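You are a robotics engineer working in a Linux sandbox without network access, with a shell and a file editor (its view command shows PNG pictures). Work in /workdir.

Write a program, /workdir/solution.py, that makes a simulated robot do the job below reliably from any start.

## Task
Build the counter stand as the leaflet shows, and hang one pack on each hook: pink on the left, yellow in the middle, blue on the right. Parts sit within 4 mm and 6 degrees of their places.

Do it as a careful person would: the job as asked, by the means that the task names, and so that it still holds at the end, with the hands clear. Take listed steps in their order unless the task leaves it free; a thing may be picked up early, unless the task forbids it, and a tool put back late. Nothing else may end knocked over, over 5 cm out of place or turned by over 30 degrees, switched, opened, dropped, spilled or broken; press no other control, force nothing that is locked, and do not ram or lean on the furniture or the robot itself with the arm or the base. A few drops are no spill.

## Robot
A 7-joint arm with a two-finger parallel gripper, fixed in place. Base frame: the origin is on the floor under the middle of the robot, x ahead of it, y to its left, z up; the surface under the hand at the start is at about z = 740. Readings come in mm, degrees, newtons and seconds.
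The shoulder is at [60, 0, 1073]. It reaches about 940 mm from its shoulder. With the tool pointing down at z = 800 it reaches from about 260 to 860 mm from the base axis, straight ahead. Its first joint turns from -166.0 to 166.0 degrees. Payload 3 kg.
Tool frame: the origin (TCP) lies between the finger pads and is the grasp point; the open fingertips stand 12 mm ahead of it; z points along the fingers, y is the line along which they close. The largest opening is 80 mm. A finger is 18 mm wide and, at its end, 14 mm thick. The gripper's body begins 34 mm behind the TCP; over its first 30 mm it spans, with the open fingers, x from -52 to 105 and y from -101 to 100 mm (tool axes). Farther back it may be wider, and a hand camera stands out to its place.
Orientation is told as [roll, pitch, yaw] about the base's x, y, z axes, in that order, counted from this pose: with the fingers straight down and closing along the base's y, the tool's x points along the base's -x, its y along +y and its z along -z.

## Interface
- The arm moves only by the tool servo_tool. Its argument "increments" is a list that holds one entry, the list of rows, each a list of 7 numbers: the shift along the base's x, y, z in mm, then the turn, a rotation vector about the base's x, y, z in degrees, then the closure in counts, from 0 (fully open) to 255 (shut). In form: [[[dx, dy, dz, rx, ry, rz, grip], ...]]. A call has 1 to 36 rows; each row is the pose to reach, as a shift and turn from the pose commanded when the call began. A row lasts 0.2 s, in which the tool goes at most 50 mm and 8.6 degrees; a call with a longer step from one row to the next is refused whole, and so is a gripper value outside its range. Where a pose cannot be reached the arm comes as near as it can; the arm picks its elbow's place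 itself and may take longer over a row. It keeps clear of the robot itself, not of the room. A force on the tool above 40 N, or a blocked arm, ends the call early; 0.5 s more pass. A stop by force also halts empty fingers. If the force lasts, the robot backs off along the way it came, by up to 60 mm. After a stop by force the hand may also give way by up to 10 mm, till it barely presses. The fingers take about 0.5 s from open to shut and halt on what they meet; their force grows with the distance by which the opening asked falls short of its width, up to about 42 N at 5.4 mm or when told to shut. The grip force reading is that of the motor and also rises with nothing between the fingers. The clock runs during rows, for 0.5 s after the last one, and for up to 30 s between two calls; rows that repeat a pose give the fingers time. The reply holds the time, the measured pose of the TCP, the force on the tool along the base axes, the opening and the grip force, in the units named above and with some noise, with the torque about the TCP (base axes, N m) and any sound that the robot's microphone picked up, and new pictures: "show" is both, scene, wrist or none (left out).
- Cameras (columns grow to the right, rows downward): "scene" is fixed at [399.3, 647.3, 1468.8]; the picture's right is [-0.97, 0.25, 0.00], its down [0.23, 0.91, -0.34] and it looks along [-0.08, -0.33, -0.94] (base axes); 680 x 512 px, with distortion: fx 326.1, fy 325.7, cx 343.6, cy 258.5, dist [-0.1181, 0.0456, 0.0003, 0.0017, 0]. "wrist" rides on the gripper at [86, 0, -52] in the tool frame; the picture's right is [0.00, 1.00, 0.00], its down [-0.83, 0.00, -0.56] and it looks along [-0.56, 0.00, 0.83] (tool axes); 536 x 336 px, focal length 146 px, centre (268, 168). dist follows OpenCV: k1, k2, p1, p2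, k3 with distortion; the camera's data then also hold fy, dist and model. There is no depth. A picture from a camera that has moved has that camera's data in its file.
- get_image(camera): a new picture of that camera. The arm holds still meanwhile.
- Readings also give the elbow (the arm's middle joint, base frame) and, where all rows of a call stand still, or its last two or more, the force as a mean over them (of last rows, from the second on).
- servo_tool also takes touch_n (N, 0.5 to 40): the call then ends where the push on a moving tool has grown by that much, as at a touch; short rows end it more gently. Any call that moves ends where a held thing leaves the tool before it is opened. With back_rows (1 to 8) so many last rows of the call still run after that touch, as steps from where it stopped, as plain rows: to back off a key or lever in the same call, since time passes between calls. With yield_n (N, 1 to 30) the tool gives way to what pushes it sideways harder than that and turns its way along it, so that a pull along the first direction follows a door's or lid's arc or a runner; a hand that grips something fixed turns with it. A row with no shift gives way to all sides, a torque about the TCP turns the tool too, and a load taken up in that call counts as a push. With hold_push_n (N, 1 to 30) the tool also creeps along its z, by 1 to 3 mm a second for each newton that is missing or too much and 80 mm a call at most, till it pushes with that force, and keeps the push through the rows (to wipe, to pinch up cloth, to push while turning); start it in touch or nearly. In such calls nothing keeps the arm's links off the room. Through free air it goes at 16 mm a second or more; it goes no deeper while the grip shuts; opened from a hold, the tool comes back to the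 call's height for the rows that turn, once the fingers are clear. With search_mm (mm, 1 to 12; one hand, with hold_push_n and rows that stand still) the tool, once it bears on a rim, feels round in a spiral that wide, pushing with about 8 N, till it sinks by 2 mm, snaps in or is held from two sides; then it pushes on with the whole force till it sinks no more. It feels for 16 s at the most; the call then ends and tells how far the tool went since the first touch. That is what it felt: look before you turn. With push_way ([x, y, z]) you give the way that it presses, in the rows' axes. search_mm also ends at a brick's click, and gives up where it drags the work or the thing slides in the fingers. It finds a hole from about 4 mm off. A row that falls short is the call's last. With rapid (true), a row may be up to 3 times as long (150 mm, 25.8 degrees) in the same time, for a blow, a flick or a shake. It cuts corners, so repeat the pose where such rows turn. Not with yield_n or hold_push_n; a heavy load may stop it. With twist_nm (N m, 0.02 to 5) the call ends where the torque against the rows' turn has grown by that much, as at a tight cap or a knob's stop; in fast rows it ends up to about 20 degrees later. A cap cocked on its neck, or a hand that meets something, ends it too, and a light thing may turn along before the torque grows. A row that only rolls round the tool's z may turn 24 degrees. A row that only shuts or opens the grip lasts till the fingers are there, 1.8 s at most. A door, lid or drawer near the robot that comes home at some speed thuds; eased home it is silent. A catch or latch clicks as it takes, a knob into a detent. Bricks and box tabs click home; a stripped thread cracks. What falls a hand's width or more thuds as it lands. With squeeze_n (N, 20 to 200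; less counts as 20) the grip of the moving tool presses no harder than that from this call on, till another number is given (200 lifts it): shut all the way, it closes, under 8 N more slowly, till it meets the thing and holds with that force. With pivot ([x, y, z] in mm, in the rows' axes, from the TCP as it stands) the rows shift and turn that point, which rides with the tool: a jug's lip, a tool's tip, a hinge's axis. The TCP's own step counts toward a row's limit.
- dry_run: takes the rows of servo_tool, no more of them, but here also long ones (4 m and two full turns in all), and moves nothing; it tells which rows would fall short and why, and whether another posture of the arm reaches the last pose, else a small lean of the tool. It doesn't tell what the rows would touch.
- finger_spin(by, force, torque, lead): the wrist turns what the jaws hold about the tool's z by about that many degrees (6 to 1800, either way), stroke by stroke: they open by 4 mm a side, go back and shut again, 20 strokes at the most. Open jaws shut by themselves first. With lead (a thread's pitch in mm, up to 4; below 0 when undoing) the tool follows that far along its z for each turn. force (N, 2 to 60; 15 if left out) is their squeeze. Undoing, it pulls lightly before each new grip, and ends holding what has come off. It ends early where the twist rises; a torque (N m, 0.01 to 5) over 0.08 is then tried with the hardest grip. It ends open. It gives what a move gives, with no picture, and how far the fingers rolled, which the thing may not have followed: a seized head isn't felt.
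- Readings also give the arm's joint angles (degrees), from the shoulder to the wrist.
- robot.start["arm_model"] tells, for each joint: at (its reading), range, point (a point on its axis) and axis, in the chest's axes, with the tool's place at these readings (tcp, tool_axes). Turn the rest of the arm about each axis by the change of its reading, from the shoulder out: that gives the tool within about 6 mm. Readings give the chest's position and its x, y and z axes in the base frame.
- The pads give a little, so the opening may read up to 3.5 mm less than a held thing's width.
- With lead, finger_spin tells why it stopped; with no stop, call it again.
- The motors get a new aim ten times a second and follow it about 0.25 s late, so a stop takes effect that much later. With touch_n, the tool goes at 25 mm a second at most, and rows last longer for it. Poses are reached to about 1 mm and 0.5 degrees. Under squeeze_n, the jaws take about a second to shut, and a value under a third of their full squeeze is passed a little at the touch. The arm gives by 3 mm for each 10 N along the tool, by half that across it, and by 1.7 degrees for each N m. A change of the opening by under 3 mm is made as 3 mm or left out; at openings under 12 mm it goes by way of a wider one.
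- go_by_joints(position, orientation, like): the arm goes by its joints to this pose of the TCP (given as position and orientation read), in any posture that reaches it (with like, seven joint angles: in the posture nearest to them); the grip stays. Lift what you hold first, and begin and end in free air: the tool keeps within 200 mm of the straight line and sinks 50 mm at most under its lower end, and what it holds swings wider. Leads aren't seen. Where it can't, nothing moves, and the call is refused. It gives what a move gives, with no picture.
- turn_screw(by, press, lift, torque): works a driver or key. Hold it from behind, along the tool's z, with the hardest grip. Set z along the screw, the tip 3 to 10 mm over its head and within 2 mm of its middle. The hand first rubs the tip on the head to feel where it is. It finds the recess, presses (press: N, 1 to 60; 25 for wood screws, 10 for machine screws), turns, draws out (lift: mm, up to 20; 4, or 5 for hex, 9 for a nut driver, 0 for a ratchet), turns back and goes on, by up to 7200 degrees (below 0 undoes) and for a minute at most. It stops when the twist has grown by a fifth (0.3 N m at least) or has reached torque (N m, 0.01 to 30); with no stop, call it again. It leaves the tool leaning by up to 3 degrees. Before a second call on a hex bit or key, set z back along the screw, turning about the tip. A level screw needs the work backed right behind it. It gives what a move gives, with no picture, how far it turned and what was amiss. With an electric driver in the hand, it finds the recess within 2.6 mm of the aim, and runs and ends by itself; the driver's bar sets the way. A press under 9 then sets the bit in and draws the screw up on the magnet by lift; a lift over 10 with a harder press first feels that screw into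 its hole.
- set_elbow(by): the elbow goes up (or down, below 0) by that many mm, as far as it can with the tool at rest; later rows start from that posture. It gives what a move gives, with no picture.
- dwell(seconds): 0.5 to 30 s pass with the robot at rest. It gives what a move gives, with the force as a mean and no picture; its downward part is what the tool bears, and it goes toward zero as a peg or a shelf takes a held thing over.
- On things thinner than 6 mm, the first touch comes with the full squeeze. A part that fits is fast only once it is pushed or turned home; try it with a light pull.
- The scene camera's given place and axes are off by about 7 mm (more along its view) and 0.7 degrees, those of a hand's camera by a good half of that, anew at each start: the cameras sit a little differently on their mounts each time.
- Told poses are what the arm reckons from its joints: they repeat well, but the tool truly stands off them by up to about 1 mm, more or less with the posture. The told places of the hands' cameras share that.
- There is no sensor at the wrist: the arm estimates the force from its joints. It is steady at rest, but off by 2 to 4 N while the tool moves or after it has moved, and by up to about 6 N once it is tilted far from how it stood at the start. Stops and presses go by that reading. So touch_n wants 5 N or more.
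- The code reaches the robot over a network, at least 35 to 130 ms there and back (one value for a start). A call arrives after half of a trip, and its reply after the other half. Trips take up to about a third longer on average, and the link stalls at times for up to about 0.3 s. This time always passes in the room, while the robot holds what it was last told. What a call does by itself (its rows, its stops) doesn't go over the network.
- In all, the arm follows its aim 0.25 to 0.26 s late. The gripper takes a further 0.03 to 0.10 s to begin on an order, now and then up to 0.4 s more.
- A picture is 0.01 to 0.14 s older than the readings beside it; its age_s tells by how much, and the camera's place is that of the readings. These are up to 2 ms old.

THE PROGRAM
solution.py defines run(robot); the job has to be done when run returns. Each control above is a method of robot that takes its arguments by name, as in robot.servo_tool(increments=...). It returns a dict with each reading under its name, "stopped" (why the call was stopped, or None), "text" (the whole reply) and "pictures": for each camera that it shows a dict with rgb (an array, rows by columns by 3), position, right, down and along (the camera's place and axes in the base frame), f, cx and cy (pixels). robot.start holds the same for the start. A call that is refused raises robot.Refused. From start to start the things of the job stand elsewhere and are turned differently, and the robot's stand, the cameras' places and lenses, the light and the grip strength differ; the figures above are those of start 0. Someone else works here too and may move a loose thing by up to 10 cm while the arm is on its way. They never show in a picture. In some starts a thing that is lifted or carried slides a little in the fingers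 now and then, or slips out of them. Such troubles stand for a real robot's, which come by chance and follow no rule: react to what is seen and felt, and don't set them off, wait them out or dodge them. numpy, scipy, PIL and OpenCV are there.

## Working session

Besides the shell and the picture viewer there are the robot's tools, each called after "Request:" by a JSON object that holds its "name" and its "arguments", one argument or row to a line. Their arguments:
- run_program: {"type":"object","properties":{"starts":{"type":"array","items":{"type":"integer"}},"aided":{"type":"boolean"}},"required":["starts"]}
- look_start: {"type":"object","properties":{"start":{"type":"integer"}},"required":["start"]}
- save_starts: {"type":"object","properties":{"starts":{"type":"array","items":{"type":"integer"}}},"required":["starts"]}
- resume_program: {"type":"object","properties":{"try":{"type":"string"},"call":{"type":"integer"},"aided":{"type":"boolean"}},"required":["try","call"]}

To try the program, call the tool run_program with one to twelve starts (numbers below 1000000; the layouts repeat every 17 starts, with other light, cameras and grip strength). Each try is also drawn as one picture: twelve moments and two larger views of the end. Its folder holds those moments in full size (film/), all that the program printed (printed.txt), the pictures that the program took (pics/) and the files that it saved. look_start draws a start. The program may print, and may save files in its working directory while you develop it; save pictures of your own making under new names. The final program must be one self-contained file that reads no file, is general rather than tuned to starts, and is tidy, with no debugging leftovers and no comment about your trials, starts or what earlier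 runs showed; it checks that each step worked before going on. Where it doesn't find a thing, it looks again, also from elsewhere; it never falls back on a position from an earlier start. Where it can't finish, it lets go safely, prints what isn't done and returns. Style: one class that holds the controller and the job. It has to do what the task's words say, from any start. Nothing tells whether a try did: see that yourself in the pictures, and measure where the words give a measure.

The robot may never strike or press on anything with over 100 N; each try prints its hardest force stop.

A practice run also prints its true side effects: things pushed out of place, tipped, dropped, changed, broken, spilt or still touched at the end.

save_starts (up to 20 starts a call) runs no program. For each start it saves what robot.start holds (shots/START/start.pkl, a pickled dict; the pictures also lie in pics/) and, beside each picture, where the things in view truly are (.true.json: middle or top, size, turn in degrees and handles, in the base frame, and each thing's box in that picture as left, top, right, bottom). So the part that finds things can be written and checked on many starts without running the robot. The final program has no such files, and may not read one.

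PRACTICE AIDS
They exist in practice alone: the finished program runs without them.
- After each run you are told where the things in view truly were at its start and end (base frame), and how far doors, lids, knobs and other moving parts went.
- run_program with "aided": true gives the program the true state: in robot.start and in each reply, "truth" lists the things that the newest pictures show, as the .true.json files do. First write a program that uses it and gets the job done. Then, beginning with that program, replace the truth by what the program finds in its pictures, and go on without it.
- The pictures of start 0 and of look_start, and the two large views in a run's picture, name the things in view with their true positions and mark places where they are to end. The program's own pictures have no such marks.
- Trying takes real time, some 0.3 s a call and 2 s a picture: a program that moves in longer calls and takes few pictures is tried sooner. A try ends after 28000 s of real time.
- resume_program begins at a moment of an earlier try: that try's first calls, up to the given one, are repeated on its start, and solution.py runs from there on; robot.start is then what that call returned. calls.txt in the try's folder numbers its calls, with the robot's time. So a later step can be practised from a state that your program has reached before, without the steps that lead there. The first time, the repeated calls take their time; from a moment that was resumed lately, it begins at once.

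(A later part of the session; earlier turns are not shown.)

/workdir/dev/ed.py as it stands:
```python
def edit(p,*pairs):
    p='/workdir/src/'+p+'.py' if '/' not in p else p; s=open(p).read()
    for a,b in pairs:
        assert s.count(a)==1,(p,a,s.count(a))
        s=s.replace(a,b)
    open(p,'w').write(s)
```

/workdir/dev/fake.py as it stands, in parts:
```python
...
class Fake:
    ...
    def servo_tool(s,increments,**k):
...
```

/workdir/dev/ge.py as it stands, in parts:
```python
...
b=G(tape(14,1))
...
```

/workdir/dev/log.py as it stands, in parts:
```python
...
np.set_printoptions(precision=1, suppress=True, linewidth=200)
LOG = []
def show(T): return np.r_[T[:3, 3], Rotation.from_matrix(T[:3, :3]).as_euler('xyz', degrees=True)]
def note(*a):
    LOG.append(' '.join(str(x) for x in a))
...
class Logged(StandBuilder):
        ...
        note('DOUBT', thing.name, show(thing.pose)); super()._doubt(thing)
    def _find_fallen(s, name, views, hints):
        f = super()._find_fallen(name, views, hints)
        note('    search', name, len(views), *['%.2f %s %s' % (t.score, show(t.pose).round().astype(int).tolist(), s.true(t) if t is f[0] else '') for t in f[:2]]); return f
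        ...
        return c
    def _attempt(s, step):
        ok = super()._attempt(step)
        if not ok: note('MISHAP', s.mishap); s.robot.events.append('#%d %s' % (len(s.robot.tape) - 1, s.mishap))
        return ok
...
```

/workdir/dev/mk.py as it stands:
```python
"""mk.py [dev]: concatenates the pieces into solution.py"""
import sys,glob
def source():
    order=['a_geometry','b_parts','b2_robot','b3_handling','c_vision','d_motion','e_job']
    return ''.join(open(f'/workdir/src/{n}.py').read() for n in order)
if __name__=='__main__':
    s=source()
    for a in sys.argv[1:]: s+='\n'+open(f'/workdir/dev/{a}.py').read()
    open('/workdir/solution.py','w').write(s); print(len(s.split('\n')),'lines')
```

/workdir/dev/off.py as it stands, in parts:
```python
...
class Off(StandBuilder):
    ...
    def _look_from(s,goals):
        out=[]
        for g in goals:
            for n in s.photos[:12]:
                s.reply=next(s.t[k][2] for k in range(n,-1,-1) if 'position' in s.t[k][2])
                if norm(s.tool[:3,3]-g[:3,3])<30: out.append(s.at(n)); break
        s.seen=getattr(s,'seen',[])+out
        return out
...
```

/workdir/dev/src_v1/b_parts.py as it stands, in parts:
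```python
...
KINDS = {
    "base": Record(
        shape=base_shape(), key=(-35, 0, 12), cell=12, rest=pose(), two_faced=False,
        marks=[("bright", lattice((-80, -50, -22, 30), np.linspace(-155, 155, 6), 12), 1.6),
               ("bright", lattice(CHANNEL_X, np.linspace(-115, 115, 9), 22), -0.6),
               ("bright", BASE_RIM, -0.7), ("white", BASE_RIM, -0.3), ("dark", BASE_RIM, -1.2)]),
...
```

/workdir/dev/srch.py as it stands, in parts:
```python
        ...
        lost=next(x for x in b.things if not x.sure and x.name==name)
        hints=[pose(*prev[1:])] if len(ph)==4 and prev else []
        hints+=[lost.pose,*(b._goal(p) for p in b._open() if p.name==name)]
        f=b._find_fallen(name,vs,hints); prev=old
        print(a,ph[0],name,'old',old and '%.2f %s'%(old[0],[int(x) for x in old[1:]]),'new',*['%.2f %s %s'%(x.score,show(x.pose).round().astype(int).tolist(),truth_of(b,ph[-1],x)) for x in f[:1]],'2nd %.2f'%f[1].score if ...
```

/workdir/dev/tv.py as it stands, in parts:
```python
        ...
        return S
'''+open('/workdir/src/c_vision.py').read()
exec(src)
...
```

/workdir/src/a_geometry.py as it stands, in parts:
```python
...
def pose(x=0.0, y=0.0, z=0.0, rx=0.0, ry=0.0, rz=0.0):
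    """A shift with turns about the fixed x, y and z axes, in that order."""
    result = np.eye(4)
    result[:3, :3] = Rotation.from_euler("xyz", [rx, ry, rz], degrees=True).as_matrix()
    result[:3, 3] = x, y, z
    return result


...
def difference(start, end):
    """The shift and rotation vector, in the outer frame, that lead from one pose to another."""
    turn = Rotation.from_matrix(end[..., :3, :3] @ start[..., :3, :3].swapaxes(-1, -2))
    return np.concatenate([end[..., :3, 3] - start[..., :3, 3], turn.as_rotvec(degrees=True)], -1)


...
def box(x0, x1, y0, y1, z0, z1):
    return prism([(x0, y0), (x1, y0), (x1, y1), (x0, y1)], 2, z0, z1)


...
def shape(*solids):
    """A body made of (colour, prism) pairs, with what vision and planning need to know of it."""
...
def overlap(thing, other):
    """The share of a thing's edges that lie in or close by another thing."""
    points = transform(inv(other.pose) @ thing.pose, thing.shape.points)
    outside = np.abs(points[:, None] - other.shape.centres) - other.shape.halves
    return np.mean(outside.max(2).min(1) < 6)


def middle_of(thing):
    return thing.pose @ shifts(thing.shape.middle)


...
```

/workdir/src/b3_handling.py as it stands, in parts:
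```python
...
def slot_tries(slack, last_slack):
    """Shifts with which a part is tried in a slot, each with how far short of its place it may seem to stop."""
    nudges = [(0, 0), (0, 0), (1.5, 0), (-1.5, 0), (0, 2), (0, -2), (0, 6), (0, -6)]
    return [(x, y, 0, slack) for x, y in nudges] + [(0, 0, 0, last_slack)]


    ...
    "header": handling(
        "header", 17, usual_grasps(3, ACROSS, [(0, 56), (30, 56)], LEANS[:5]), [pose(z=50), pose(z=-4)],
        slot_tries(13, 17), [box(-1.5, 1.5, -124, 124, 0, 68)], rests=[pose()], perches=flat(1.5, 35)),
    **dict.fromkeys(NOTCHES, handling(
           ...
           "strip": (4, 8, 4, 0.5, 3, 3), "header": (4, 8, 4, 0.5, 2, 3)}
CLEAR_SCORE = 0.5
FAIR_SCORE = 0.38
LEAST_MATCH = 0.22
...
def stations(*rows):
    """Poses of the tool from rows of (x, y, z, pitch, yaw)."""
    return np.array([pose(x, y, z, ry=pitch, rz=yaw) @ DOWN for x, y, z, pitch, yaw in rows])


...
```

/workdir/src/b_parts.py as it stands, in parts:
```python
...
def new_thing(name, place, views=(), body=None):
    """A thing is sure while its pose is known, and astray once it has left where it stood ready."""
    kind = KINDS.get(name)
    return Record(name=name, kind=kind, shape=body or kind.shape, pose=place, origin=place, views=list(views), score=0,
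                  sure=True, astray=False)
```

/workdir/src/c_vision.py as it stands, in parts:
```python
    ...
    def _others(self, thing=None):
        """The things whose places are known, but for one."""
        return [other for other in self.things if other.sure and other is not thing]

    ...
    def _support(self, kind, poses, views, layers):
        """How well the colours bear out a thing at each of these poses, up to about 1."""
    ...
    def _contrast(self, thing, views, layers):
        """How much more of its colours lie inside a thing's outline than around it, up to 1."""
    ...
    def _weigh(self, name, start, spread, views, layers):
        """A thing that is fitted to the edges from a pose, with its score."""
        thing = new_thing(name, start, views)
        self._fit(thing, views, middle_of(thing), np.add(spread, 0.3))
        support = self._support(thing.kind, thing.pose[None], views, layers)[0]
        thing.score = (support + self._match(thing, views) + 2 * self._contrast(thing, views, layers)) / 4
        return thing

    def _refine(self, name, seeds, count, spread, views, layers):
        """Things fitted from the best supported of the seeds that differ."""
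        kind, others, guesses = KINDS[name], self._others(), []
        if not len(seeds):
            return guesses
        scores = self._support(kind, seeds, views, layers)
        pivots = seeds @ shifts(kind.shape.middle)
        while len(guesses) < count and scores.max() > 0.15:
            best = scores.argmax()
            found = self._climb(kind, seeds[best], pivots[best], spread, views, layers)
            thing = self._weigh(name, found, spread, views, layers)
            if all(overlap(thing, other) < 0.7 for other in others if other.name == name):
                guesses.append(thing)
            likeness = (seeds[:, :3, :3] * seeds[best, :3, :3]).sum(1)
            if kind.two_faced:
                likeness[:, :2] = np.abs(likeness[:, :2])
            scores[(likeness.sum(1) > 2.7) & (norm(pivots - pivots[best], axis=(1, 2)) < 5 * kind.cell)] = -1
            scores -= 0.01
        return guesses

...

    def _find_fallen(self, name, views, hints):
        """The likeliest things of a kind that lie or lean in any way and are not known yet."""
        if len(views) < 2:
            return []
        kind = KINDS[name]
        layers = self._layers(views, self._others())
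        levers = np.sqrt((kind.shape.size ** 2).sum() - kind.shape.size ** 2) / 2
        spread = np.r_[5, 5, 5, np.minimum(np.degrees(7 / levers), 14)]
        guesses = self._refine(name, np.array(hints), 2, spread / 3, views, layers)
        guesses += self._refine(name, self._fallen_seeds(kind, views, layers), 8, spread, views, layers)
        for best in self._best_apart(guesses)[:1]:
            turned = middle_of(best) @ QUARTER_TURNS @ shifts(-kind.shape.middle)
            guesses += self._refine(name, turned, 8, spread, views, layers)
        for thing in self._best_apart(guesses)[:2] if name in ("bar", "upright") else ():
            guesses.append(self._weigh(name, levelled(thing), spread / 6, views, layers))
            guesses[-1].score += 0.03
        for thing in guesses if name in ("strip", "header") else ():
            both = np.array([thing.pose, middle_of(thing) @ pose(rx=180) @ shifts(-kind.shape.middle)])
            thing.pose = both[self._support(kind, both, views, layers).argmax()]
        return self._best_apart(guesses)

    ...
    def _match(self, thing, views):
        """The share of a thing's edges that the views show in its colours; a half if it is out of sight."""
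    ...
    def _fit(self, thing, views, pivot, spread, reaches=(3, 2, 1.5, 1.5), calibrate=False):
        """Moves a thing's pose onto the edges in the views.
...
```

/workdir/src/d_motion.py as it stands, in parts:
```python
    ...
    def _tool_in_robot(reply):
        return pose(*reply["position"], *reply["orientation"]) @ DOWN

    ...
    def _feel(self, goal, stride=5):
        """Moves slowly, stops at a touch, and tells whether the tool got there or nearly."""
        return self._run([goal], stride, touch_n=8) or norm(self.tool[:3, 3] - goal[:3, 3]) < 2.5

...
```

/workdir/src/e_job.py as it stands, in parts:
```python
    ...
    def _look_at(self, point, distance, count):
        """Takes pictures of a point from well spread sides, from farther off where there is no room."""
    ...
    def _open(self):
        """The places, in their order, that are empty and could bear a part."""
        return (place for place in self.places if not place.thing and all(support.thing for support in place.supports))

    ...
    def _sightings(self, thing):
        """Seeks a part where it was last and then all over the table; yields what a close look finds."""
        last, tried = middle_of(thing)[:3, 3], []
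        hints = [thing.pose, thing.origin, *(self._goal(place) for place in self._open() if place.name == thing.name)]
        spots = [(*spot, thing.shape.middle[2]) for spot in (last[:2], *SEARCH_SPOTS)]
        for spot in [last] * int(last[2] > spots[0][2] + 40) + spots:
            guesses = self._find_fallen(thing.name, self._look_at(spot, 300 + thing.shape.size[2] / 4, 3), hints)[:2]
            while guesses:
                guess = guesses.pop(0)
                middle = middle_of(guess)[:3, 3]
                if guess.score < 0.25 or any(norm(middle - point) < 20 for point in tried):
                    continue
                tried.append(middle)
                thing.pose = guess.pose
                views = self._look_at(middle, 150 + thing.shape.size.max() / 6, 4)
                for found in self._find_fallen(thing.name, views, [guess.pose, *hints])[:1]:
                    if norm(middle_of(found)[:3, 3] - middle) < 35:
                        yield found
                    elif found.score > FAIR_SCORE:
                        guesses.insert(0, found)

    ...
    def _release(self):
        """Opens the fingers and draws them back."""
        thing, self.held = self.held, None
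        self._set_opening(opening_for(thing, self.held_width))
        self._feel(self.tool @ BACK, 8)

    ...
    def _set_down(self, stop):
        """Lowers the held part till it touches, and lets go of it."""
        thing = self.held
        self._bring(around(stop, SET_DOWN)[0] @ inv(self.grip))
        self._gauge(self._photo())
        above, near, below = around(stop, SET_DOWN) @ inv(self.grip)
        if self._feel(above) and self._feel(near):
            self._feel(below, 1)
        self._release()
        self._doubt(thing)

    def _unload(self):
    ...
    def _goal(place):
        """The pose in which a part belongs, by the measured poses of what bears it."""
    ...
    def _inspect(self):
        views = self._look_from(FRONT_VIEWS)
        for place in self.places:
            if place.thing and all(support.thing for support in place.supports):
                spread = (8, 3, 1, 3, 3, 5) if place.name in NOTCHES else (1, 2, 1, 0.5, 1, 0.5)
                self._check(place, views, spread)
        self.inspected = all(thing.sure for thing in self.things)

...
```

```bash
cd /workdir; for s in 2 5 7 8 9 6; do grep -A14 "PUT strip" runs/015_start$s/log.txt | grep "fit strip\|gauge" | cut -c1-120; done;  grep -h "fit header" runs/015_start[2578]/log.txt | cut -c1-120; grep -h -B1 -A1 "^DOUBT" runs/015_start9/log.txt | grep -A2 -B1 "yellow" | sed 's/  */ /g' | cut -c1-170
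```

```text
    gauge strip 0.46 slide [ 0.  -0.  -0.1] [-0.3 -0.1 -0.1]  
    fit strip 0.65 [-98.5  -0.   15.9   0.   -0.7  -0.1] moved [ 0.5 -0.  -0.1  0.  -0.7 -0.1] 
    gauge strip 0.91 slide [-0.4 -0.2 -1.1] [ 0.  -0.   0.1]  
    fit strip 0.83 [-99.5   0.6  16.1   0.    0.7   0. ] moved [-0.5  0.6  0.1  0.   0.7  0. ] 
    gauge strip 0.93 slide [-0.6  0.1 -1. ] [-0.   0.2 -0. ]  
    fit strip 0.92 [-99.1   0.   16.1   0.1  -0.   -0.2] moved [-0.1  0.   0.1  0.1 -0.  -0.2] 
    gauge strip 0.27 slide [ 0.2 -0.2 -0.1] [0.3 1.4 0.3]  
    fit strip 0.60 [-99.3  -0.6  16.   -0.1   0.7   0.1] moved [-0.3 -0.6  0.  -0.1  0.7  0.1] 
    gauge strip 0.47 slide [ 0.3 -0.3 -1.2] [0.1 0.3 0. ]  
    fit strip 0.75 [-99.3  -0.2  16.    0.1  -0.1   0.1] moved [-0.3 -0.2  0.   0.1 -0.1  0.1] 
    gauge strip 0.89 slide [ 0.6  0.  -1. ] [0.  0.1 0. ]  
    fit strip 0.96 [-98.4   0.   16.2   0.   -0.2   0.1] moved [ 0.6  0.   0.2  0.  -0.2  0.1] 
    fit header 0.88 [-76.2 356.6   6.   -0.1   0.1  91.3] moved [-0.  -0.4 -0.2 -1.  -0.   0. ] 
    fit header 0.66 [ -4.3   0.3 270.3  -0.    0.1   0.1] moved [-1.  -0.   0.1 -0.   0.1  0.1] 
    fit header 0.50 [ -4.3   0.3 270.3  -0.    0.1   0.1] moved [0. 0. 0. 0. 0. 0.] 
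    fit header 0.35 [-73.  395.2   6.8   0.1  -0.7  90. ] moved [ 0.6 -0.9  0.2 -0.2  0.   0. ] 
    fit header 0.55 [ -4.    0.5 270.4   0.   -0.6  -0.4] moved [-0.6  0.2 -0.1  0.  -0.6 -0.4] 
    fit header 0.50 [ -4.    0.5 270.4   0.   -0.6  -0.4] moved [0. 0. 0. 0. 0. 0.] 
    fit header 0.86 [-75.6 385.5   5.9  -0.   -0.5  90.1] moved [-0.3 -0.1 -0.1 -0.3  0.1  0.1] 
    fit header 0.93 [ -3.4   0.  270.4  -0.   -0.2  -0. ] moved [-0.2 -0.1  0.1 -0.  -0.2 -0.1] 
    fit header 0.95 [ -2.6  -0.2 270.   -0.   -0.4  -0.2] moved [ 0.7 -0.3 -0.4 -0.  -0.2 -0.2] 
    fit header 0.58 [-74.9 391.    5.8  -0.   -2.5  93.2] moved [ 0.  -0.9  0.2 -0.5  0.3  0.8] 
    fit header 0.84 [ -1.9   0.2 269.8  -0.   -1.8  -0.1] moved [ 0.6 -0.1 -0.  -0.  -1.8 -0.2] 
    fit header 0.50 [ -1.9   0.2 269.8  -0.   -1.8  -0.1] moved [0. 0. 0. 0. 0. 0.] 
 #300 photo
DOUBT yellow [-46.5 0.6 21.5 0. 0. 0. ]
 fit yellow 0.18 [-46.5 0.6 21.5 0. 0. 0. ] moved [0. 0. 0. 0. 0. 0.] | truth-est [1.3 0.3 0. ] tilt 1
--
 #325 photo
--
 #543 photo
DOUBT yellow [-48.8 0.3 143.8 0. 0. 0. ]
 fit yellow 0.12 [-48.8 0.3 143.8 0. 0. 0. ] moved [0. 0. 0. 0. 0. 0.] | truth-est [ 0.1 -0.2 -0.3] tilt 1
```

```bash
cd /workdir/dev; ./py <<'E'
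from ed import edit
edit('c_vision',
('''        """A thing that is fitted to the edges from a pose, with its score."""''','''        """A thing that is fitted to the edges from a pose, with its score; none is scored where one is known."""'''),
('''        support = self._support(thing.kind, thing.pose[None], views, layers)[0]
        thing.score = (support + self._match(thing, views) + 2 * self._contrast(thing, views, layers)) / 4
''','''        if all(overlap(thing, other) < 0.7 for other in self._others() if other.name == name):
            support = self._support(thing.kind, thing.pose[None], views, layers)[0]
            thing.score = (support + self._match(thing, views) + 2 * self._contrast(thing, views, layers)) / 4
'''),
("        kind, others, guesses = KINDS[name], self._others(), []\n","        kind, guesses = KINDS[name], []\n"),
('''            if all(overlap(thing, other) < 0.7 for other in others if other.name == name):
                guesses.append(thing)
''','''            if thing.score:
                guesses.append(thing)
'''),
('''    def _find_fallen(self, name, views, hints):
        """The likeliest things of a kind that lie or lean in any way and are not known yet."""''','''    def _find_fallen(self, name, views, guess, likely):
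        """The likeliest things of a kind that are not known yet; they may lie in any way, but some poses are likely."""'''),
('''        guesses = self._refine(name, np.array(hints), 2, spread / 3, views, layers)
''','''        guesses = [self._weigh(name, start, spread / 3, views, layers) for start in likely]
        for thing in guesses:
            thing.score *= 1.2
        guesses += self._refine(name, guess[None], 1, spread / 3, views, layers)
'''),
)
edit('e_job',
("        hints = [thing.pose, thing.origin, *(self","        likely = [thing.origin, *(self"),
("            guesses = self._find_fallen(thing.name, self._look_at(spot, 300 + thing.shape.size[2] / 4, 3), hints)[:2]\n",
 "            views = self._look_at(spot, 300 + thing.shape.size[2] / 4, 3)\n            guesses = self._find_fallen(thing.name, views, thing.pose, likely)[:2]\n"),
("views, [guess.pose, *hints])","views, guess.pose, likely)"),
('''            self._feel(below, 1)
        self._release()
''','''            self._feel(below, 1)
        thing.origin = thing.pose
        self._release()
'''))
edit('b3_handling',("CLEAR_SCORE = 0.5\n","CLEAR_SCORE = 0.65\n"),
("[pose(z=50), pose(z=-4)],\n","\n        [pose(z=50, ry=2.5), pose(z=-4, ry=2.5)],"))
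edit('/workdir/dev/log.py',("def _find_fallen(s, name, views, hints):\n        f = super()._find_fallen(name, views, hints)","def _find_fallen(s, name, views, *a):\n        f = super()._find_fallen(name, views, *a)"),
("    def _attempt(s, step):","""    def _inspect(s):
        super()._inspect(); h = s.places[-1].thing
        if h and s.inspected and MEASURE:
            t = new_thing('header', h.pose); vs = s._look_from(stations((-30, 150, 400, -10, 90), (-60, 0, 400, -10, 0), (-30, -150, 400, -10, -90), (0, 0, 410, 0, 90), (0, 0, 410, 0, -90)))
            keep = s.things; s.things = [x for x in keep if x is not h]; s._fit(t, vs, middle_of(t), (3, 3, 3, 1, 5, 1)); s.things = keep
            note('HEADER middle', show(middle_of(t)), len(vs), '%.2f' % s._match(t, vs))
    def _attempt(s, step):"""),
("LOG = []\n","LOG = []\nMEASURE = True\n"))
edit('/workdir/dev/srch.py',("""        hints=[pose(*prev[1:])] if len(ph)==4 and prev else []
        hints+=[lost.pose,*(b._goal(p) for p in b._open() if p.name==name)]
        f=b._find_fallen(name,vs,hints)""","""        f=b._find_fallen(name,vs,pose(*prev[1:]) if len(ph)==4 and prev else lost.pose,[b._goal(p) for p in b._open() if p.name==name])"""))
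E
cat > drop.py <<'E'
# ---- development: lets parts fall, to practise finding them again
CHANCE, MOST, KINDS_DROPPED = 0.3, 4, None
class Dropper(Logged):
    dice, drops, due = None, 0, None
    def _take(s, o):
        if s.dice is None: s.dice = np.random.default_rng(int(np.asarray(s.robot.start['pictures']['scene']['rgb']).sum()) + int(time.time()))
        chance = CHANCE * (0.4 if o.thing.astray else 1) * (1.6 if o.thing.name in ('upright', 'header', 'strip', 'bar') else 0.7)
        s.due = None
        if s.drops < MOST + 2 * (o.thing.name == 'header') and s.dice.random() < chance and (not KINDS_DROPPED or o.thing.name in KINDS_DROPPED):
            s.due = ('lift', s.dice.uniform(0.4, 0.9)) if s.dice.random() < 0.3 else ('way', s.dice.uniform(0.05, 0.95))
        return super()._take(o)
    def _servo(s, poses, **o):
        if s.held and s.due and len(poses) > 4 and (s.due[0] == 'lift') == ('touch_n' in o):
            k = int(len(poses) * s.due[1]); s.due = None; s.drops += 1; held, s.held = s.held, None
            steps = difference(s._tool_in_robot(s.reply), s.frame @ poses[[min(j, k) for j in range(min(k + 1, 34))]])
            wide = round(255 * (1 - min(s.held_width + 8, 80) / 80))
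            s.reply = s.robot.servo_tool(increments=[[[*st, wide if j >= len(steps) - 1 else 255] for j, st in enumerate(steps.tolist())] + [[*steps[-1], wide]]])
            note('DROP', held.name, show(s.tool @ s.grip))
            s.reply = s.robot.servo_tool(increments=[[[0] * 6 + [wide]] * 2])
            s.held = held; return super()._servo(np.array([s.tool] * 3))
        return super()._servo(poses, **o)
Builder = Dropper
E
cat > ev.sh <<'E'
#!/bin/bash
# ev.sh RUN START : the events of a run, without the plain takes and puts
grep -v '^  #\|^    fit\|^    gauge\|^    [a-z]* 0\.\|^SURVEY\|^DOUBT\|^PUT' /workdir/runs/$(printf %03d $1)_start$2/log.txt | grep -v '^TAKE.*[0-9]  *$' | sed 's/  */ /g; s/, /,/g; s/\.[0-9] / /g; s/\.[0-9]\]/]/g; s/\. / /g; s/\.\]/]/g; s/\[ /[/g; s/ \]/]/g; s/-0\b/0/g; s/\(w [0-9]*\)\.[0-9]*/\1/; s/truth-est/err/; s/ from call / #/' | cut -c1-${3:-130}
E
chmod +x ev.sh
(OMP_NUM_THREADS=1 python3 off.py 15:2 15:5 15:6 15:7 13:1 13:3 13:10 > /tmp/a.txt 2>&1 &  OMP_NUM_THREADS=1 python3 off.py 15:8 15:9 15:13 15:14 13:11 13:12 10:15 10:16 > /tmp/b.txt 2>&1; wait); cat /tmp/a.txt /tmp/b.txt | sed 's/\/0\.[0-9]*//g; s/0\././g' | cut -c1-220; grep -n "header" -A3 ../src/b3_handling.py | head -12
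```

```text
2 [74.6   .    .   -. ] base .78 .83 le.68 he.61 st.86 ba.70 ba.57 up.67 up.67 pi.75 pi.66 ye.66 ye.54 bl.66 bl.58 ho.74 ho.68 ho.67 ho.66 ho.64 ho.56 26s
5 [74.8   .    .   45.1] base .66 .69 le.67 he.52 st.72 ba.70 ba.69 up.58 up.56 pi.70 pi.69 ye.65 ye.60 bl.64 bl.64 ho.70 ho.65 ho.62 ho.61 ho.55 ho.53 28s
6 [74.2  -.   -.   44.9] base .66 .81 le.71 he.55 st.90 ba.84 ba.52 up.60 up.56 pi.69 pi.67 ye.73 ye.69 bl.55 bl.43 ho.77 ho.74 ho.70 ho.70 ho.70 ho.66 29s
7 [74.9  -.    .   45. ] base .75 .81 le.70 he.57 st.80 ba.75 ba.70 up.62 up.57 pi.75 pi.73 ye.68 ye.64 bl.64 bl.63 ho.73 ho.72 ho.69 ho.65 ho.63 ho.62 25s
1 [741.4  -.    .   45. ] base .79 .81 le.72 he.43 st.78 ba.77 ba.76 up.62 up.58 pi.72 pi.70 ye.67 ye.64 bl.65 bl.63 ho.73 ho.70 ho.69 ho.66 ho.63 ho.56 27s
3 [741.4   .    .   -. ] base .62 .78 le.63 he.62 st.50 ba.74 ba.72 up.61 up.60 pi.71 pi.71 ye.65 ye.59 bl.64 bl.63 ho.72 ho.69 ho.66 ho.65 ho.64 ho.60 27s
10 [74.8  -.   -.   45. ] base .78 .81 le.69 he.62 st.89 ba.69 ba.54 up.65 up.62 pi.76 pi.70 ye.69 ye.65 bl.65 bl.64 ho.74 ho.71 ho.68 ho.67 ho.60 ho.59 25s
8 [74.7   .    .   44.9] base .66 .80 le.68 he.73 st.79 ba.82 ba.51 up.65 up.62 pi.75 pi.69 ye.65 ye.62 bl.68 bl.64 ho.71 ho.69 ho.65 ho.64 ho.64 ho.54 28s
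9 [74.9  -.    .   45. ] base .69 .74 le.68 he.73 st.85 ba.71 ba.54 up.63 up.60 pi.72 pi.71 ye.64 ye.60 bl.63 bl.62 ho.71 ho.67 ho.65 ho.64 ho.57 ho.54 28s
13 [741.2   .   -.   45. ] base .67 .81 le.68 he.69 st.86 ba.86 ba.81 up.66 up.61 pi.76 pi.74 ye.73 ye.69 bl.66 bl.64 ho.80 ho.75 ho.72 ho.72 ho.69 ho.69 27s
14 [741.1   .    .   45. ] base .66 .71 le.68 he.52 ba.79 ba.69 up.66 up.64 pi.72 pi.69 ye.63 ye.56 bl.63 bl.60 ho.70 ho.67 ho.65 ho.64 ho.60 ho.56 st.00? 25s
11 [739.9   .    .   45. ] base .88 .80 le.65 he.55 st.84 ba.75 ba.72 up.68 up.67 pi.77 pi.71 ye.69 ye.65 bl.64 bl.63 ho.76 ho.72 ho.71 ho.69 ho.65 ho.61 28s
12 [741.2   .    .   44.9] base .76 .69 le.66 he.62 st.53 ba.81 ba.75 up.64 up.63 pi.73 pi.70 ye.66 ye.59 bl.66 bl.60 ho.72 ho.67 ho.66 ho.64 ho.59 ho.58 27s
Traceback (most recent call last):
  File "/workdir/dev/off.py", line 31, in <module>
    run,start=map(int,a.split(':')); t=time.time(); b=surveyed(run,start,True)
                                                      ~~~~~~~~^^^^^^^^^^^^^^^^
  File "/workdir/dev/off.py", line 20, in surveyed
    b=Off(tape(run,start)); f=f'/tmp/sv_{run}_{start}.pkl'
          ~~~~^^^^^^^^^^^
  File "/workdir/dev/replay.py", line 13, in tape
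    def tape(run,start): return pickle.load(open(glob.glob(f'/workdir/runs/{run:03d}_start{start}/tape.pkl')[0],'rb'))
                                                 ~~~~~~~~~~~~~~~~~~~~~~~~~~~~~~~~~~~~~~~~~~~~~~~~~~~~~~~~~~~^^^
IndexError: list index out of range
82:    "header": handling(
83:        "header", 17, usual_grasps(3, ACROSS, [(0, 56), (30, 56)], LEANS[:5]), 
84-        [pose(z=50, ry=2.5), pose(z=-4, ry=2.5)],        slot_tries(13, 17), [box(-1.5, 1.5, -124, 124, 0, 68)], rests=[pose()], perches=flat(1.5, 35)),
85-    **dict.fromkeys(NOTCHES, handling(
86-        "pink", 11, usual_grasps(2.2, ACROSS, [(-21, 92.5)], LEANS[:7]),
--
115:COUNTS = {"leaflet": 1, "header": 1, "strip": 1, "bar": 2, "upright": 2, "pink": 2, "yellow": 2, "blue": 2, "hook": 6}
116-SPREADS = {"base": (8, 8, 0, 0, 0, 3), "leaflet": (8, 8, 4, 0, 0, 3), "bar": (4, 8, 5, 1.5, 0, 3),
117:           "strip": (4, 8, 4, 0.5, 3, 3), "header": (4, 8, 4, 0.5, 2, 3)}
118-CLEAR_SCORE = 0.65
119-FAIR_SCORE = 0.38
120-LEAST_MATCH = 0.22
```

```bash
cd /workdir/dev; ./py <<'E'
from ed import edit
edit('b3_handling',('''LEANS[:5]), 
        [pose(z=50, ry=2.5), pose(z=-4, ry=2.5)],        slot_tries(13, 17), [box(-1.5, 1.5, -124, 124, 0, 68)], rests''','''LEANS[:5]),
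        [pose(z=50, ry=2.5), pose(z=-4, ry=2.5)], slot_tries(13, 17), [box(-1.5, 1.5, -124, 124, 0, 68)],
        rests'''))
E
python3 mk.py log drop; OMP_NUM_THREADS=1 python3 fake.py 3 | cut -c1-200
```

```text
1789 lines
The stand is built and the packs hang on their hooks.
3 up:0 up:0 st:3 ba:0 ho:2 ho:2 ho:1 bl:9 pi:9 ye:9 ba:5(t2r-6) ho:1 ho:1 ho:4 bl:9 pi:9 ye:9 he:0 | rows 534s calls 231 pics 61 elbow 1 q3 55 cpu 30
```

Request:
{"name": "run_program", "arguments": {
  "starts": [0,1,2,3,4,5,7,10,11,12,15,16],
  "aided": true
}}

```text
start 0: the program ran to its end; ended at 1913 s after 818 calls; force stops 0; side effects: none; picture: runs/016_start0/film.png
truly, at the start (base frame, mm): stand upright middle [707.0, 283.0, 890.0], turned -45.0 degrees; stand upright middle [763.0, 226.0, 890.0], turned -45.0 degrees; notched bar middle [269.0, 531.0, 759.0], turned 45.0 degrees; display hook middle [622.0, 233.0, 781.0], turned -45.0 degrees; hair clip pack middle [581.0, 58.0, 794.0], turned -45.0 degrees; display hook middle [650.0, 204.0, 781.0], turned -45.0 degrees; hair band pack middle [638.0, 1.0, 794.0], turned -45.0 degrees; display hook middle [678.0, 176.0, 781.0], turned -45.0 degrees; hair pin pack middle [525.0, 115.0, 794.0], turned -45.0 degrees; notched bar middle [234.0, 566.0, 759.0], turned 45.0 degrees; display hook middle [706.0, 148.0, 781.0], turned -45.0 degrees; hair clip pack middle [679.0, 42.0, 794.0], turned -45.0 degrees; display hook middle [735.0, 120.0, 781.0], turned -45.0 degrees; hair band pack middle [566.0, 156.0, 794.0], turned -45.0 degrees; display hook middle [763.0, 91.0, 781.0], turned -45.0 degrees; hair pin pack middle [622.0, 99.0, 794.0], turned -45.0 degrees
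truly, at the end (base frame, mm): stand upright middle [384.0, 511.0, 896.0], turned -45.0 degrees; stand upright middle [582.0, 313.0, 896.0], turned -45.0 degrees; notched bar middle [478.0, 407.0, 980.0], turned -45.0 degrees; hair clip pack middle [395.0, 446.0, 808.0], turned -45.0 degrees; display hook middle [460.0, 389.0, 862.0], turned -45.0 degrees; hair band pack middle [455.0, 383.0, 930.0], turned -46.0 degrees; display hook middle [520.0, 328.0, 862.0], turned -45.0 degrees; hair pin pack middle [516.0, 323.0, 808.0], turned -44.0 degrees; notched bar middle [479.0, 408.0, 858.0], turned -45.0 degrees; display hook middle [399.0, 449.0, 862.0], turned -45.0 degrees; hair clip pack middle [394.0, 443.0, 930.0], turned -45.0 degrees; display hook middle [399.0, 447.0, 984.0], turned -45.0 degrees; hair band pack middle [456.0, 384.0, 808.0], turned -44.0 degrees; display hook middle [519.0, 327.0, 984.0], turned -45.0 degrees; hair pin pack middle [514.0, 323.0, 930.0], turned -45.0 degrees; price strip middle [392.0, 326.0, 741.0], turned -46.0 degrees
Not done: strip, header.
real 3035 cpu 326 calls 819 #78 the strip slipped out of the fingers #111 the strip slipped out of the fingers #137 no strip can be taken #161 no strip can be taken #186 no strip can be taken #228 the bar slipped out of the fingers #434 the fingers met something on their way to the bar #471 the fingers met something on their way to the bar

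start 1: the simulator could not run this start; take another

start 2: the simulator could not run this start; take another

start 3: the program ran to its end; ended at 1391 s after 538 calls; force stops 0; side effects: none; picture: runs/016_start3/film.png
truly, at the start (base frame, mm): stand upright middle [650.0, -300.0, 890.0], turned -90.0 degrees; stand upright middle [650.0, -380.0, 890.0], turned -90.0 degrees; notched bar middle [516.0, 185.0, 759.0], turned 0.0 degrees; display hook middle [554.0, -275.0, 781.0], turned -90.0 degrees; hair clip pack middle [402.0, -370.0, 794.0], turned -90.0 degrees; display hook middle [554.0, -315.0, 781.0], turned -90.0 degrees; hair band pack middle [402.0, -450.0, 794.0], turned -90.0 degrees; display hook middle [554.0, -355.0, 781.0], turned -90.0 degrees; hair pin pack middle [402.0, -290.0, 794.0], turned -90.0 degrees; notched bar middle [516.0, 235.0, 759.0], turned 0.0 degrees; display hook middle [554.0, -395.0, 781.0], turned -90.0 degrees; hair clip pack middle [460.0, -450.0, 794.0], turned -90.0 degrees; display hook middle [554.0, -435.0, 781.0], turned -90.0 degrees; hair band pack middle [460.0, -290.0, 794.0], turned -90.0 degrees; display hook middle [554.0, -475.0, 781.0], turned -90.0 degrees; hair pin pack middle [460.0, -370.0, 794.0], turned -90.0 degrees
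truly, at the end (base frame, mm): stand upright middle [583.0, 90.0, 896.0], turned -90.0 degrees; stand upright middle [583.0, -190.0, 896.0], turned -90.0 degrees; notched bar middle [577.0, -51.0, 858.0], turned -90.0 degrees; display hook middle [548.0, -51.0, 984.0], turned -90.0 degrees; hair clip pack middle [546.0, 35.0, 808.0], turned -90.0 degrees; display hook middle [550.0, -51.0, 862.0], turned -90.0 degrees; hair band pack middle [543.0, -50.0, 930.0], turned -90.0 degrees; display hook middle [550.0, -136.0, 862.0], turned -90.0 degrees; hair pin pack middle [544.0, -136.0, 808.0], turned -90.0 degrees; notched bar middle [576.0, -51.0, 980.0], turned -90.0 degrees; display hook middle [550.0, 34.0, 862.0], turned -90.0 degrees; hair clip pack middle [543.0, 35.0, 930.0], turned -91.0 degrees; display hook middle [548.0, 35.0, 984.0], turned -90.0 degrees; hair band pack middle [546.0, -49.0, 808.0], turned -90.0 degrees; display hook middle [548.0, -135.0, 984.0], turned -90.0 degrees; hair pin pack middle [546.0, -135.0, 930.0], turned -90.0 degrees
The stand is built and the packs hang on their hooks.
real 2521 cpu 183 calls 539 #46 the upright slipped out of the fingers #97 the strip slipped out of the fingers #364 the blue slipped out of the fingers #400 the arm was stopped on its way #401 the blue slipped out of the fingers #435 the fingers missed the blue

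start 4: the program did not end by itself; ended at 335 s after 143 calls; force stops 0; side effects: none; picture: runs/016_start4/film.png
truly, at the start (base frame, mm): stand upright middle [650.0, -400.0, 890.0], turned -90.0 degrees; stand upright middle [650.0, -480.0, 890.0], turned -90.0 degrees; notched bar middle [516.0, 85.0, 759.0], turned 0.0 degrees; display hook middle [554.0, -375.0, 781.0], turned -90.0 degrees; hair clip pack middle [402.0, -470.0, 794.0], turned -90.0 degrees; display hook middle [554.0, -415.0, 781.0], turned -90.0 degrees; hair band pack middle [402.0, -550.0, 794.0], turned -90.0 degrees; display hook middle [554.0, -455.0, 781.0], turned -90.0 degrees; hair pin pack middle [402.0, -390.0, 794.0], turned -90.0 degrees; notched bar middle [516.0, 135.0, 759.0], turned 0.0 degrees; display hook middle [554.0, -495.0, 781.0], turned -90.0 degrees; hair clip pack middle [460.0, -550.0, 794.0], turned -90.0 degrees; display hook middle [554.0, -535.0, 781.0], turned -90.0 degrees; hair band pack middle [460.0, -390.0, 794.0], turned -90.0 degrees; display hook middle [554.0, -575.0, 781.0], turned -90.0 degrees; hair pin pack middle [460.0, -470.0, 794.0], turned -90.0 degrees
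truly, at the end (base frame, mm): stand upright middle [453.0, -187.0, 767.0], turned 138.0 degrees; stand upright middle [650.0, -480.0, 890.0], turned -90.0 degrees; notched bar middle [516.0, 85.0, 759.0], turned 0.0 degrees; display hook middle [554.0, -375.0, 781.0], turned -90.0 degrees; hair clip pack middle [402.0, -470.0, 794.0], turned -90.0 degrees; display hook middle [554.0, -415.0, 781.0], turned -90.0 degrees; hair band pack middle [402.0, -550.0, 794.0], turned -90.0 degrees; display hook middle [554.0, -455.0, 781.0], turned -90.0 degrees; hair pin pack middle [402.0, -390.0, 794.0], turned -90.0 degrees; notched bar middle [516.0, 135.0, 759.0], turned 0.0 degrees; display hook middle [554.0, -495.0, 781.0], turned -90.0 degrees; hair clip pack middle [460.0, -550.0, 794.0], turned -90.0 degrees; display hook middle [554.0, -535.0, 781.0], turned -90.0 degrees; hair band pack middle [460.0, -390.0, 794.0], turned -90.0 degrees; display hook middle [554.0, -575.0, 781.0], turned -90.0 degrees; hair pin pack middle [460.0, -470.0, 794.0], turned -90.0 degrees

start 5: the program ran to its end; ended at 2748 s after 1112 calls; force stops 0; side effects: none; picture: runs/016_start5/film.png
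truly, at the start (base frame, mm): stand upright middle [672.0, 318.0, 890.0], turned -45.0 degrees; stand upright middle [728.0, 261.0, 890.0], turned -45.0 degrees; notched bar middle [234.0, 566.0, 759.0], turned 45.0 degrees; display hook middle [586.0, 268.0, 781.0], turned -45.0 degrees; hair clip pack middle [546.0, 93.0, 794.0], turned -45.0 degrees; display hook middle [615.0, 240.0, 781.0], turned -45.0 degrees; hair band pack middle [602.0, 37.0, 794.0], turned -45.0 degrees; display hook middle [643.0, 212.0, 781.0], turned -45.0 degrees; hair pin pack middle [489.0, 150.0, 794.0], turned -45.0 degrees; notched bar middle [199.0, 602.0, 759.0], turned 45.0 degrees; display hook middle [671.0, 183.0, 781.0], turned -45.0 degrees; hair clip pack middle [643.0, 78.0, 794.0], turned -45.0 degrees; display hook middle [699.0, 155.0, 781.0], turned -45.0 degrees; hair band pack middle [530.0, 191.0, 794.0], turned -45.0 degrees; display hook middle [728.0, 127.0, 781.0], turned -45.0 degrees; hair pin pack middle [587.0, 134.0, 794.0], turned -45.0 degrees
truly, at the end (base frame, mm): stand upright middle [349.0, 547.0, 896.0], turned -45.0 degrees; stand upright middle [547.0, 349.0, 896.0], turned -45.0 degrees; notched bar middle [443.0, 444.0, 858.0], turned -45.0 degrees; display hook middle [423.0, 423.0, 984.0], turned -45.0 degrees; hair clip pack middle [359.0, 482.0, 808.0], turned -44.0 degrees; display hook middle [423.0, 425.0, 862.0], turned -45.0 degrees; hair band pack middle [418.0, 420.0, 930.0], turned -45.0 degrees; display hook middle [484.0, 364.0, 862.0], turned -45.0 degrees; hair pin pack middle [269.0, 451.0, 756.0], turned -137.0 degrees; notched bar middle [442.0, 443.0, 980.0], turned -45.0 degrees; display hook middle [363.0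, 485.0, 862.0], turned -45.0 degrees; hair clip pack middle [358.0, 481.0, 930.0], turned -45.0 degrees; display hook middle [363.0, 484.0, 984.0], turned -45.0 degrees; hair band pack middle [419.0, 421.0, 808.0], turned -45.0 degrees; display hook middle [483.0, 363.0, 984.0], turned -45.0 degrees; hair pin pack middle [479.0, 361.0, 808.0], turned -45.0 degrees
Not done: blue pack.
real 3911 cpu 372 calls 1113 #33 the upright slipped out of the fingers #98 the strip slipped out of the fingers #220 the strip is no longer where it was #358 the bar slipped out of the fingers #447 the hook slipped out of the fingers #542 the blue slipped out of the fingers #606 the blue slipped out of the fingers #661 the pink slipped out of the fingers

start 7: the simulator could not run this start; take another

start 10: the program did not end by itself; ended at 247 s after 108 calls; force stops 0; side effects: none; picture: runs/016_start10/film.png
truly, at the start (base frame, mm): stand upright middle [742.0, 247.0, 890.0], turned -45.0 degrees; stand upright middle [799.0, 191.0, 890.0], turned -45.0 degrees; notched bar middle [328.0, 285.0, 755.0], turned -41.0 degrees; display hook middle [657.0, 197.0, 781.0], turned -45.0 degrees; hair clip pack middle [617.0, 23.0, 794.0], turned -45.0 degrees; display hook middle [685.0, 169.0, 781.0], turned -45.0 degrees; hair band pack middle [673.0, -34.0, 794.0], turned -45.0 degrees; display hook middle [714.0, 141.0, 781.0], turned -45.0 degrees; hair pin pack middle [560.0, 79.0, 794.0], turned -45.0 degrees; notched bar middle [111.0, 655.0, 751.0], turned -137.0 degrees; display hook middle [742.0, 112.0, 781.0], turned -45.0 degrees; hair clip pack middle [714.0, 7.0, 794.0], turned -45.0 degrees; display hook middle [770.0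, 84.0, 781.0], turned -45.0 degrees; hair band pack middle [601.0, 120.0, 794.0], turned -45.0 degrees; display hook middle [798.0, 56.0, 781.0], turned -45.0 degrees; hair pin pack middle [658.0, 63.0, 794.0], turned -45.0 degrees
truly, at the end (base frame, mm): stand upright middle [366.0, 536.0, 790.0], turned 135.0 degrees; stand upright middle [799.0, 191.0, 890.0], turned -45.0 degrees; notched bar middle [328.0, 285.0, 755.0], turned -41.0 degrees; display hook middle [657.0, 197.0, 781.0], turned -45.0 degrees; hair clip pack middle [617.0, 23.0, 794.0], turned -45.0 degrees; display hook middle [685.0, 169.0, 781.0], turned -45.0 degrees; hair band pack middle [673.0, -34.0, 794.0], turned -45.0 degrees; display hook middle [714.0, 141.0, 781.0], turned -45.0 degrees; hair pin pack middle [560.0, 79.0, 794.0], turned -45.0 degrees; notched bar middle [111.0, 655.0, 751.0], turned -137.0 degrees; display hook middle [742.0, 112.0, 781.0], turned -45.0 degrees; hair clip pack middle [714.0, 7.0, 794.0], turned -45.0 degrees; display hook middle [770.0, 84.0, 781.0], turned -45.0 degrees; hair band pack middle [601.0, 120.0, 794.0], turned -45.0 degrees; display hook middle [798.0, 56.0, 781.0], turned -45.0 degrees; hair pin pack middle [658.0, 63.0, 794.0], turned -45.0 degrees

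start 11: the simulator could not run this start; take another

start 12: the program ran to its end; ended at 2329 s after 924 calls; force stops 0; side effects: none; picture: runs/016_start12/film.png
truly, at the start (base frame, mm): stand upright middle [813.0, 247.0, 890.0], turned -45.0 degrees; stand upright middle [870.0, 191.0, 890.0], turned -45.0 degrees; notched bar middle [571.0, 502.0, 756.0], turned -44.0 degrees; display hook middle [728.0, 197.0, 781.0], turned -45.0 degrees; hair clip pack middle [687.0, 22.0, 794.0], turned -45.0 degrees; display hook middle [756.0, 169.0, 781.0], turned -45.0 degrees; hair band pack middle [744.0, -34.0, 794.0], turned -45.0 degrees; display hook middle [784.0, 141.0, 781.0], turned -45.0 degrees; hair pin pack middle [631.0, 79.0, 794.0], turned -45.0 degrees; notched bar middle [340.0, 531.0, 759.0], turned 45.0 degrees; display hook middle [813.0, 112.0, 781.0], turned -45.0 degrees; hair clip pack middle [785.0, 7.0, 794.0], turned -45.0 degrees; display hook middle [841.0, 84.0, 781.0], turned -45.0 degrees; hair band pack middle [672.0, 120.0, 794.0], turned -45.0 degrees; display hook middle [869.0, 56.0, 781.0], turned -45.0 degrees; hair pin pack middle [728.0, 63.0, 794.0], turned -45.0 degrees
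truly, at the end (base frame, mm): stand upright middle [490.0, 476.0, 896.0], turned -45.0 degrees; stand upright middle [688.0, 278.0, 896.0], turned -45.0 degrees; notched bar middle [585.0, 373.0, 858.0], turned -45.0 degrees; display hook middle [625.0, 292.0, 984.0], turned -45.0 degrees; hair clip pack middle [502.0, 410.0, 808.0], turned -45.0 degrees; display hook middle [506.0, 413.0, 862.0], turned -45.0 degrees; hair band pack middle [744.0, -34.0, 794.0], turned -45.0 degrees; display hook middle [626.0, 293.0, 862.0], turned -45.0 degrees; hair pin pack middle [622.0, 288.0, 808.0], turned -45.0 degrees; notched bar middle [584.0, 371.0, 980.0], turned -45.0 degrees; hair clip pack middle [785.0, 7.0, 794.0], turned -45.0 degrees; display hook middle [780.0, 90.0, 749.0], turned -165.0 degrees; hair band pack middle [563.0, 349.0, 808.0], turned -45.0 degrees; display hook middle [566.0, 353.0, 862.0], turned -45.0 degrees; hair pin pack middle [621.0, 288.0, 930.0], turned -45.0 degrees; price strip middle [320.0, 549.0, 757.0], turned 45.0 degrees
Not done: strip, hook, hook, pink pack, yellow pack.
real 3520 cpu 473 calls 925 #61 the upright slipped out of the fingers #124 the strip slipped out of the fingers #152 no strip can be taken #179 no strip can be taken #205 no strip can be taken #299 the hook slipped out of the fingers #331 the hook slipped out of the fingers #541 no hook can be taken

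start 15: the program ran to its end; ended at 5933 s after 2368 calls; force stops 0; side effects: none; picture: runs/016_start15/film.png
truly, at the start (base frame, mm): stand upright middle [813.0, 247.0, 890.0], turned -45.0 degrees; stand upright middle [870.0, 191.0, 890.0], turned -45.0 degrees; notched bar middle [375.0, 496.0, 759.0], turned 45.0 degrees; display hook middle [728.0, 197.0, 781.0], turned -45.0 degrees; hair clip pack middle [687.0, 23.0, 794.0], turned -45.0 degrees; display hook middle [756.0, 169.0, 781.0], turned -45.0 degrees; hair band pack middle [744.0, -34.0, 794.0], turned -45.0 degrees; display hook middle [784.0, 141.0, 781.0], turned -45.0 degrees; hair pin pack middle [631.0, 79.0, 794.0], turned -45.0 degrees; notched bar middle [193.0, 689.0, 751.0], turned 57.0 degrees; display hook middle [813.0, 113.0, 781.0], turned -45.0 degrees; hair clip pack middle [785.0, 7.0, 794.0], turned -45.0 degrees; display hook middle [841.0, 84.0, 781.0], turned -45.0 degrees; hair band pack middle [672.0, 120.0, 794.0], turned -45.0 degrees; display hook middle [869.0, 56.0, 781.0], turned -45.0 degrees; hair pin pack middle [728.0, 64.0, 794.0], turned -45.0 degrees
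truly, at the end (base frame, mm): stand upright middle [490.0, 476.0, 896.0], turned -45.0 degrees; stand upright middle [688.0, 278.0, 896.0], turned -45.0 degrees; notched bar middle [585.0, 373.0, 858.0], turned -45.0 degrees; display hook middle [534.0, 320.0, 867.0], turned -46.0 degrees; hair clip pack middle [500.0, 410.0, 808.0], turned -44.0 degrees; display hook middle [505.0, 414.0, 862.0], turned -45.0 degrees; hair band pack middle [684.0, 275.0, 1046.0], turned -45.0 degrees; display hook middle [625.0, 294.0, 862.0], turned -45.0 degrees; hair pin pack middle [609.0, 282.0, 806.0], turned -74.0 degrees; notched bar middle [584.0, 371.0, 980.0], turned -45.0 degrees; display hook middle [297.0, 390.0, 752.0], turned 147.0 degrees; hair clip pack middle [784.0, 6.0, 794.0], turned -45.0 degrees; display hook middle [566.0, 353.0, 862.0], turned -45.0 degrees; hair band pack middle [553.0, 342.0, 806.0], turned -46.0 degrees; display hook middle [625.0, 291.0, 984.0], turned -45.0 degrees; hair pin pack middle [622.0, 288.0, 930.0], turned -45.0 degrees
s[self.random.choice(len(points), 1200, p=odds / odds.sum())]
                  ~~~~~~~~~~~~~~~~~~^^^^^^^^^^^^^^^^^^^^^^^^^^^^^^^^^^^^^^^^
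  File "numpy/random/_generator.pyx", line 864, in numpy.random._generator.Generator.choice
ValueError: a must be a positive integer unless no samples are taken

real 7209 cpu 919 calls 2369 #56 the strip slipped out of the fingers #237 the hook slipped out of the fingers #693 the header slipped out of the fingers #1092 the fingers met something on their way to the hook #2024 the hook slipped out of the fingers #2054 the fingers met something on their way to the hook #2086 the fingers met something on their way to the hook #2118 the fingers met something on their way to the hook

start 16: the program did not end by itself; ended at 759 s after 320 calls; force stops 1, the hardest at 47 N; side effects: none; picture: runs/016_start16/film.png
truly, at the start (base frame, mm): stand upright middle [742.0, 247.0, 890.0], turned -45.0 degrees; stand upright middle [799.0, 191.0, 890.0], turned -45.0 degrees; notched bar middle [381.0, 526.0, 751.0], turned 48.0 degrees; display hook middle [657.0, 197.0, 781.0], turned -45.0 degrees; hair clip pack middle [617.0, 23.0, 794.0], turned -45.0 degrees; display hook middle [685.0, 169.0, 781.0], turned -45.0 degrees; hair band pack middle [673.0, -34.0, 794.0], turned -45.0 degrees; display hook middle [714.0, 141.0, 781.0], turned -45.0 degrees; hair pin pack middle [560.0, 79.0, 794.0], turned -45.0 degrees; notched bar middle [279.0, 517.0, 759.0], turned 46.0 degrees; display hook middle [742.0, 113.0, 781.0], turned -45.0 degrees; hair clip pack middle [714.0, 7.0, 794.0], turned -45.0 degrees; display hook middle [770.0, 84.0, 781.0], turned -45.0 degrees; hair band pack middle [601.0, 120.0, 794.0], turned -45.0 degrees; display hook middle [798.0, 56.0, 781.0], turned -45.0 degrees; hair pin pack middle [658.0, 64.0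, 794.0], turned -45.0 degrees
truly, at the end (base frame, mm): stand upright middle [421.0, 477.0, 896.0], turned -45.0 degrees; stand upright middle [619.0, 279.0, 896.0], turned -45.0 degrees; notched bar middle [381.0, 526.0, 751.0], turned 48.0 degrees; display hook middle [657.0, 197.0, 781.0], turned -45.0 degrees; hair clip pack middle [617.0, 23.0, 794.0], turned -45.0 degrees; display hook middle [685.0, 169.0, 781.0], turned -45.0 degrees; hair band pack middle [673.0, -34.0, 794.0], turned -45.0 degrees; display hook middle [714.0, 141.0, 781.0], turned -45.0 degrees; hair pin pack middle [560.0, 79.0, 794.0], turned -45.0 degrees; notched bar middle [279.0, 517.0, 759.0], turned 46.0 degrees; display hook middle [742.0, 113.0, 781.0], turned -45.0 degrees; hair clip pack middle [714.0, 7.0, 794.0], turned -45.0 degrees; display hook middle [770.0, 84.0, 781.0], turned -45.0 degrees; hair band pack middle [601.0, 120.0, 794.0], turned -45.0 degrees; display hook middle [798.0, 56.0, 781.0], turned -45.0 degrees; hair pin pack middle [658.0, 64.0, 794.0], turned -45.0 degrees
```

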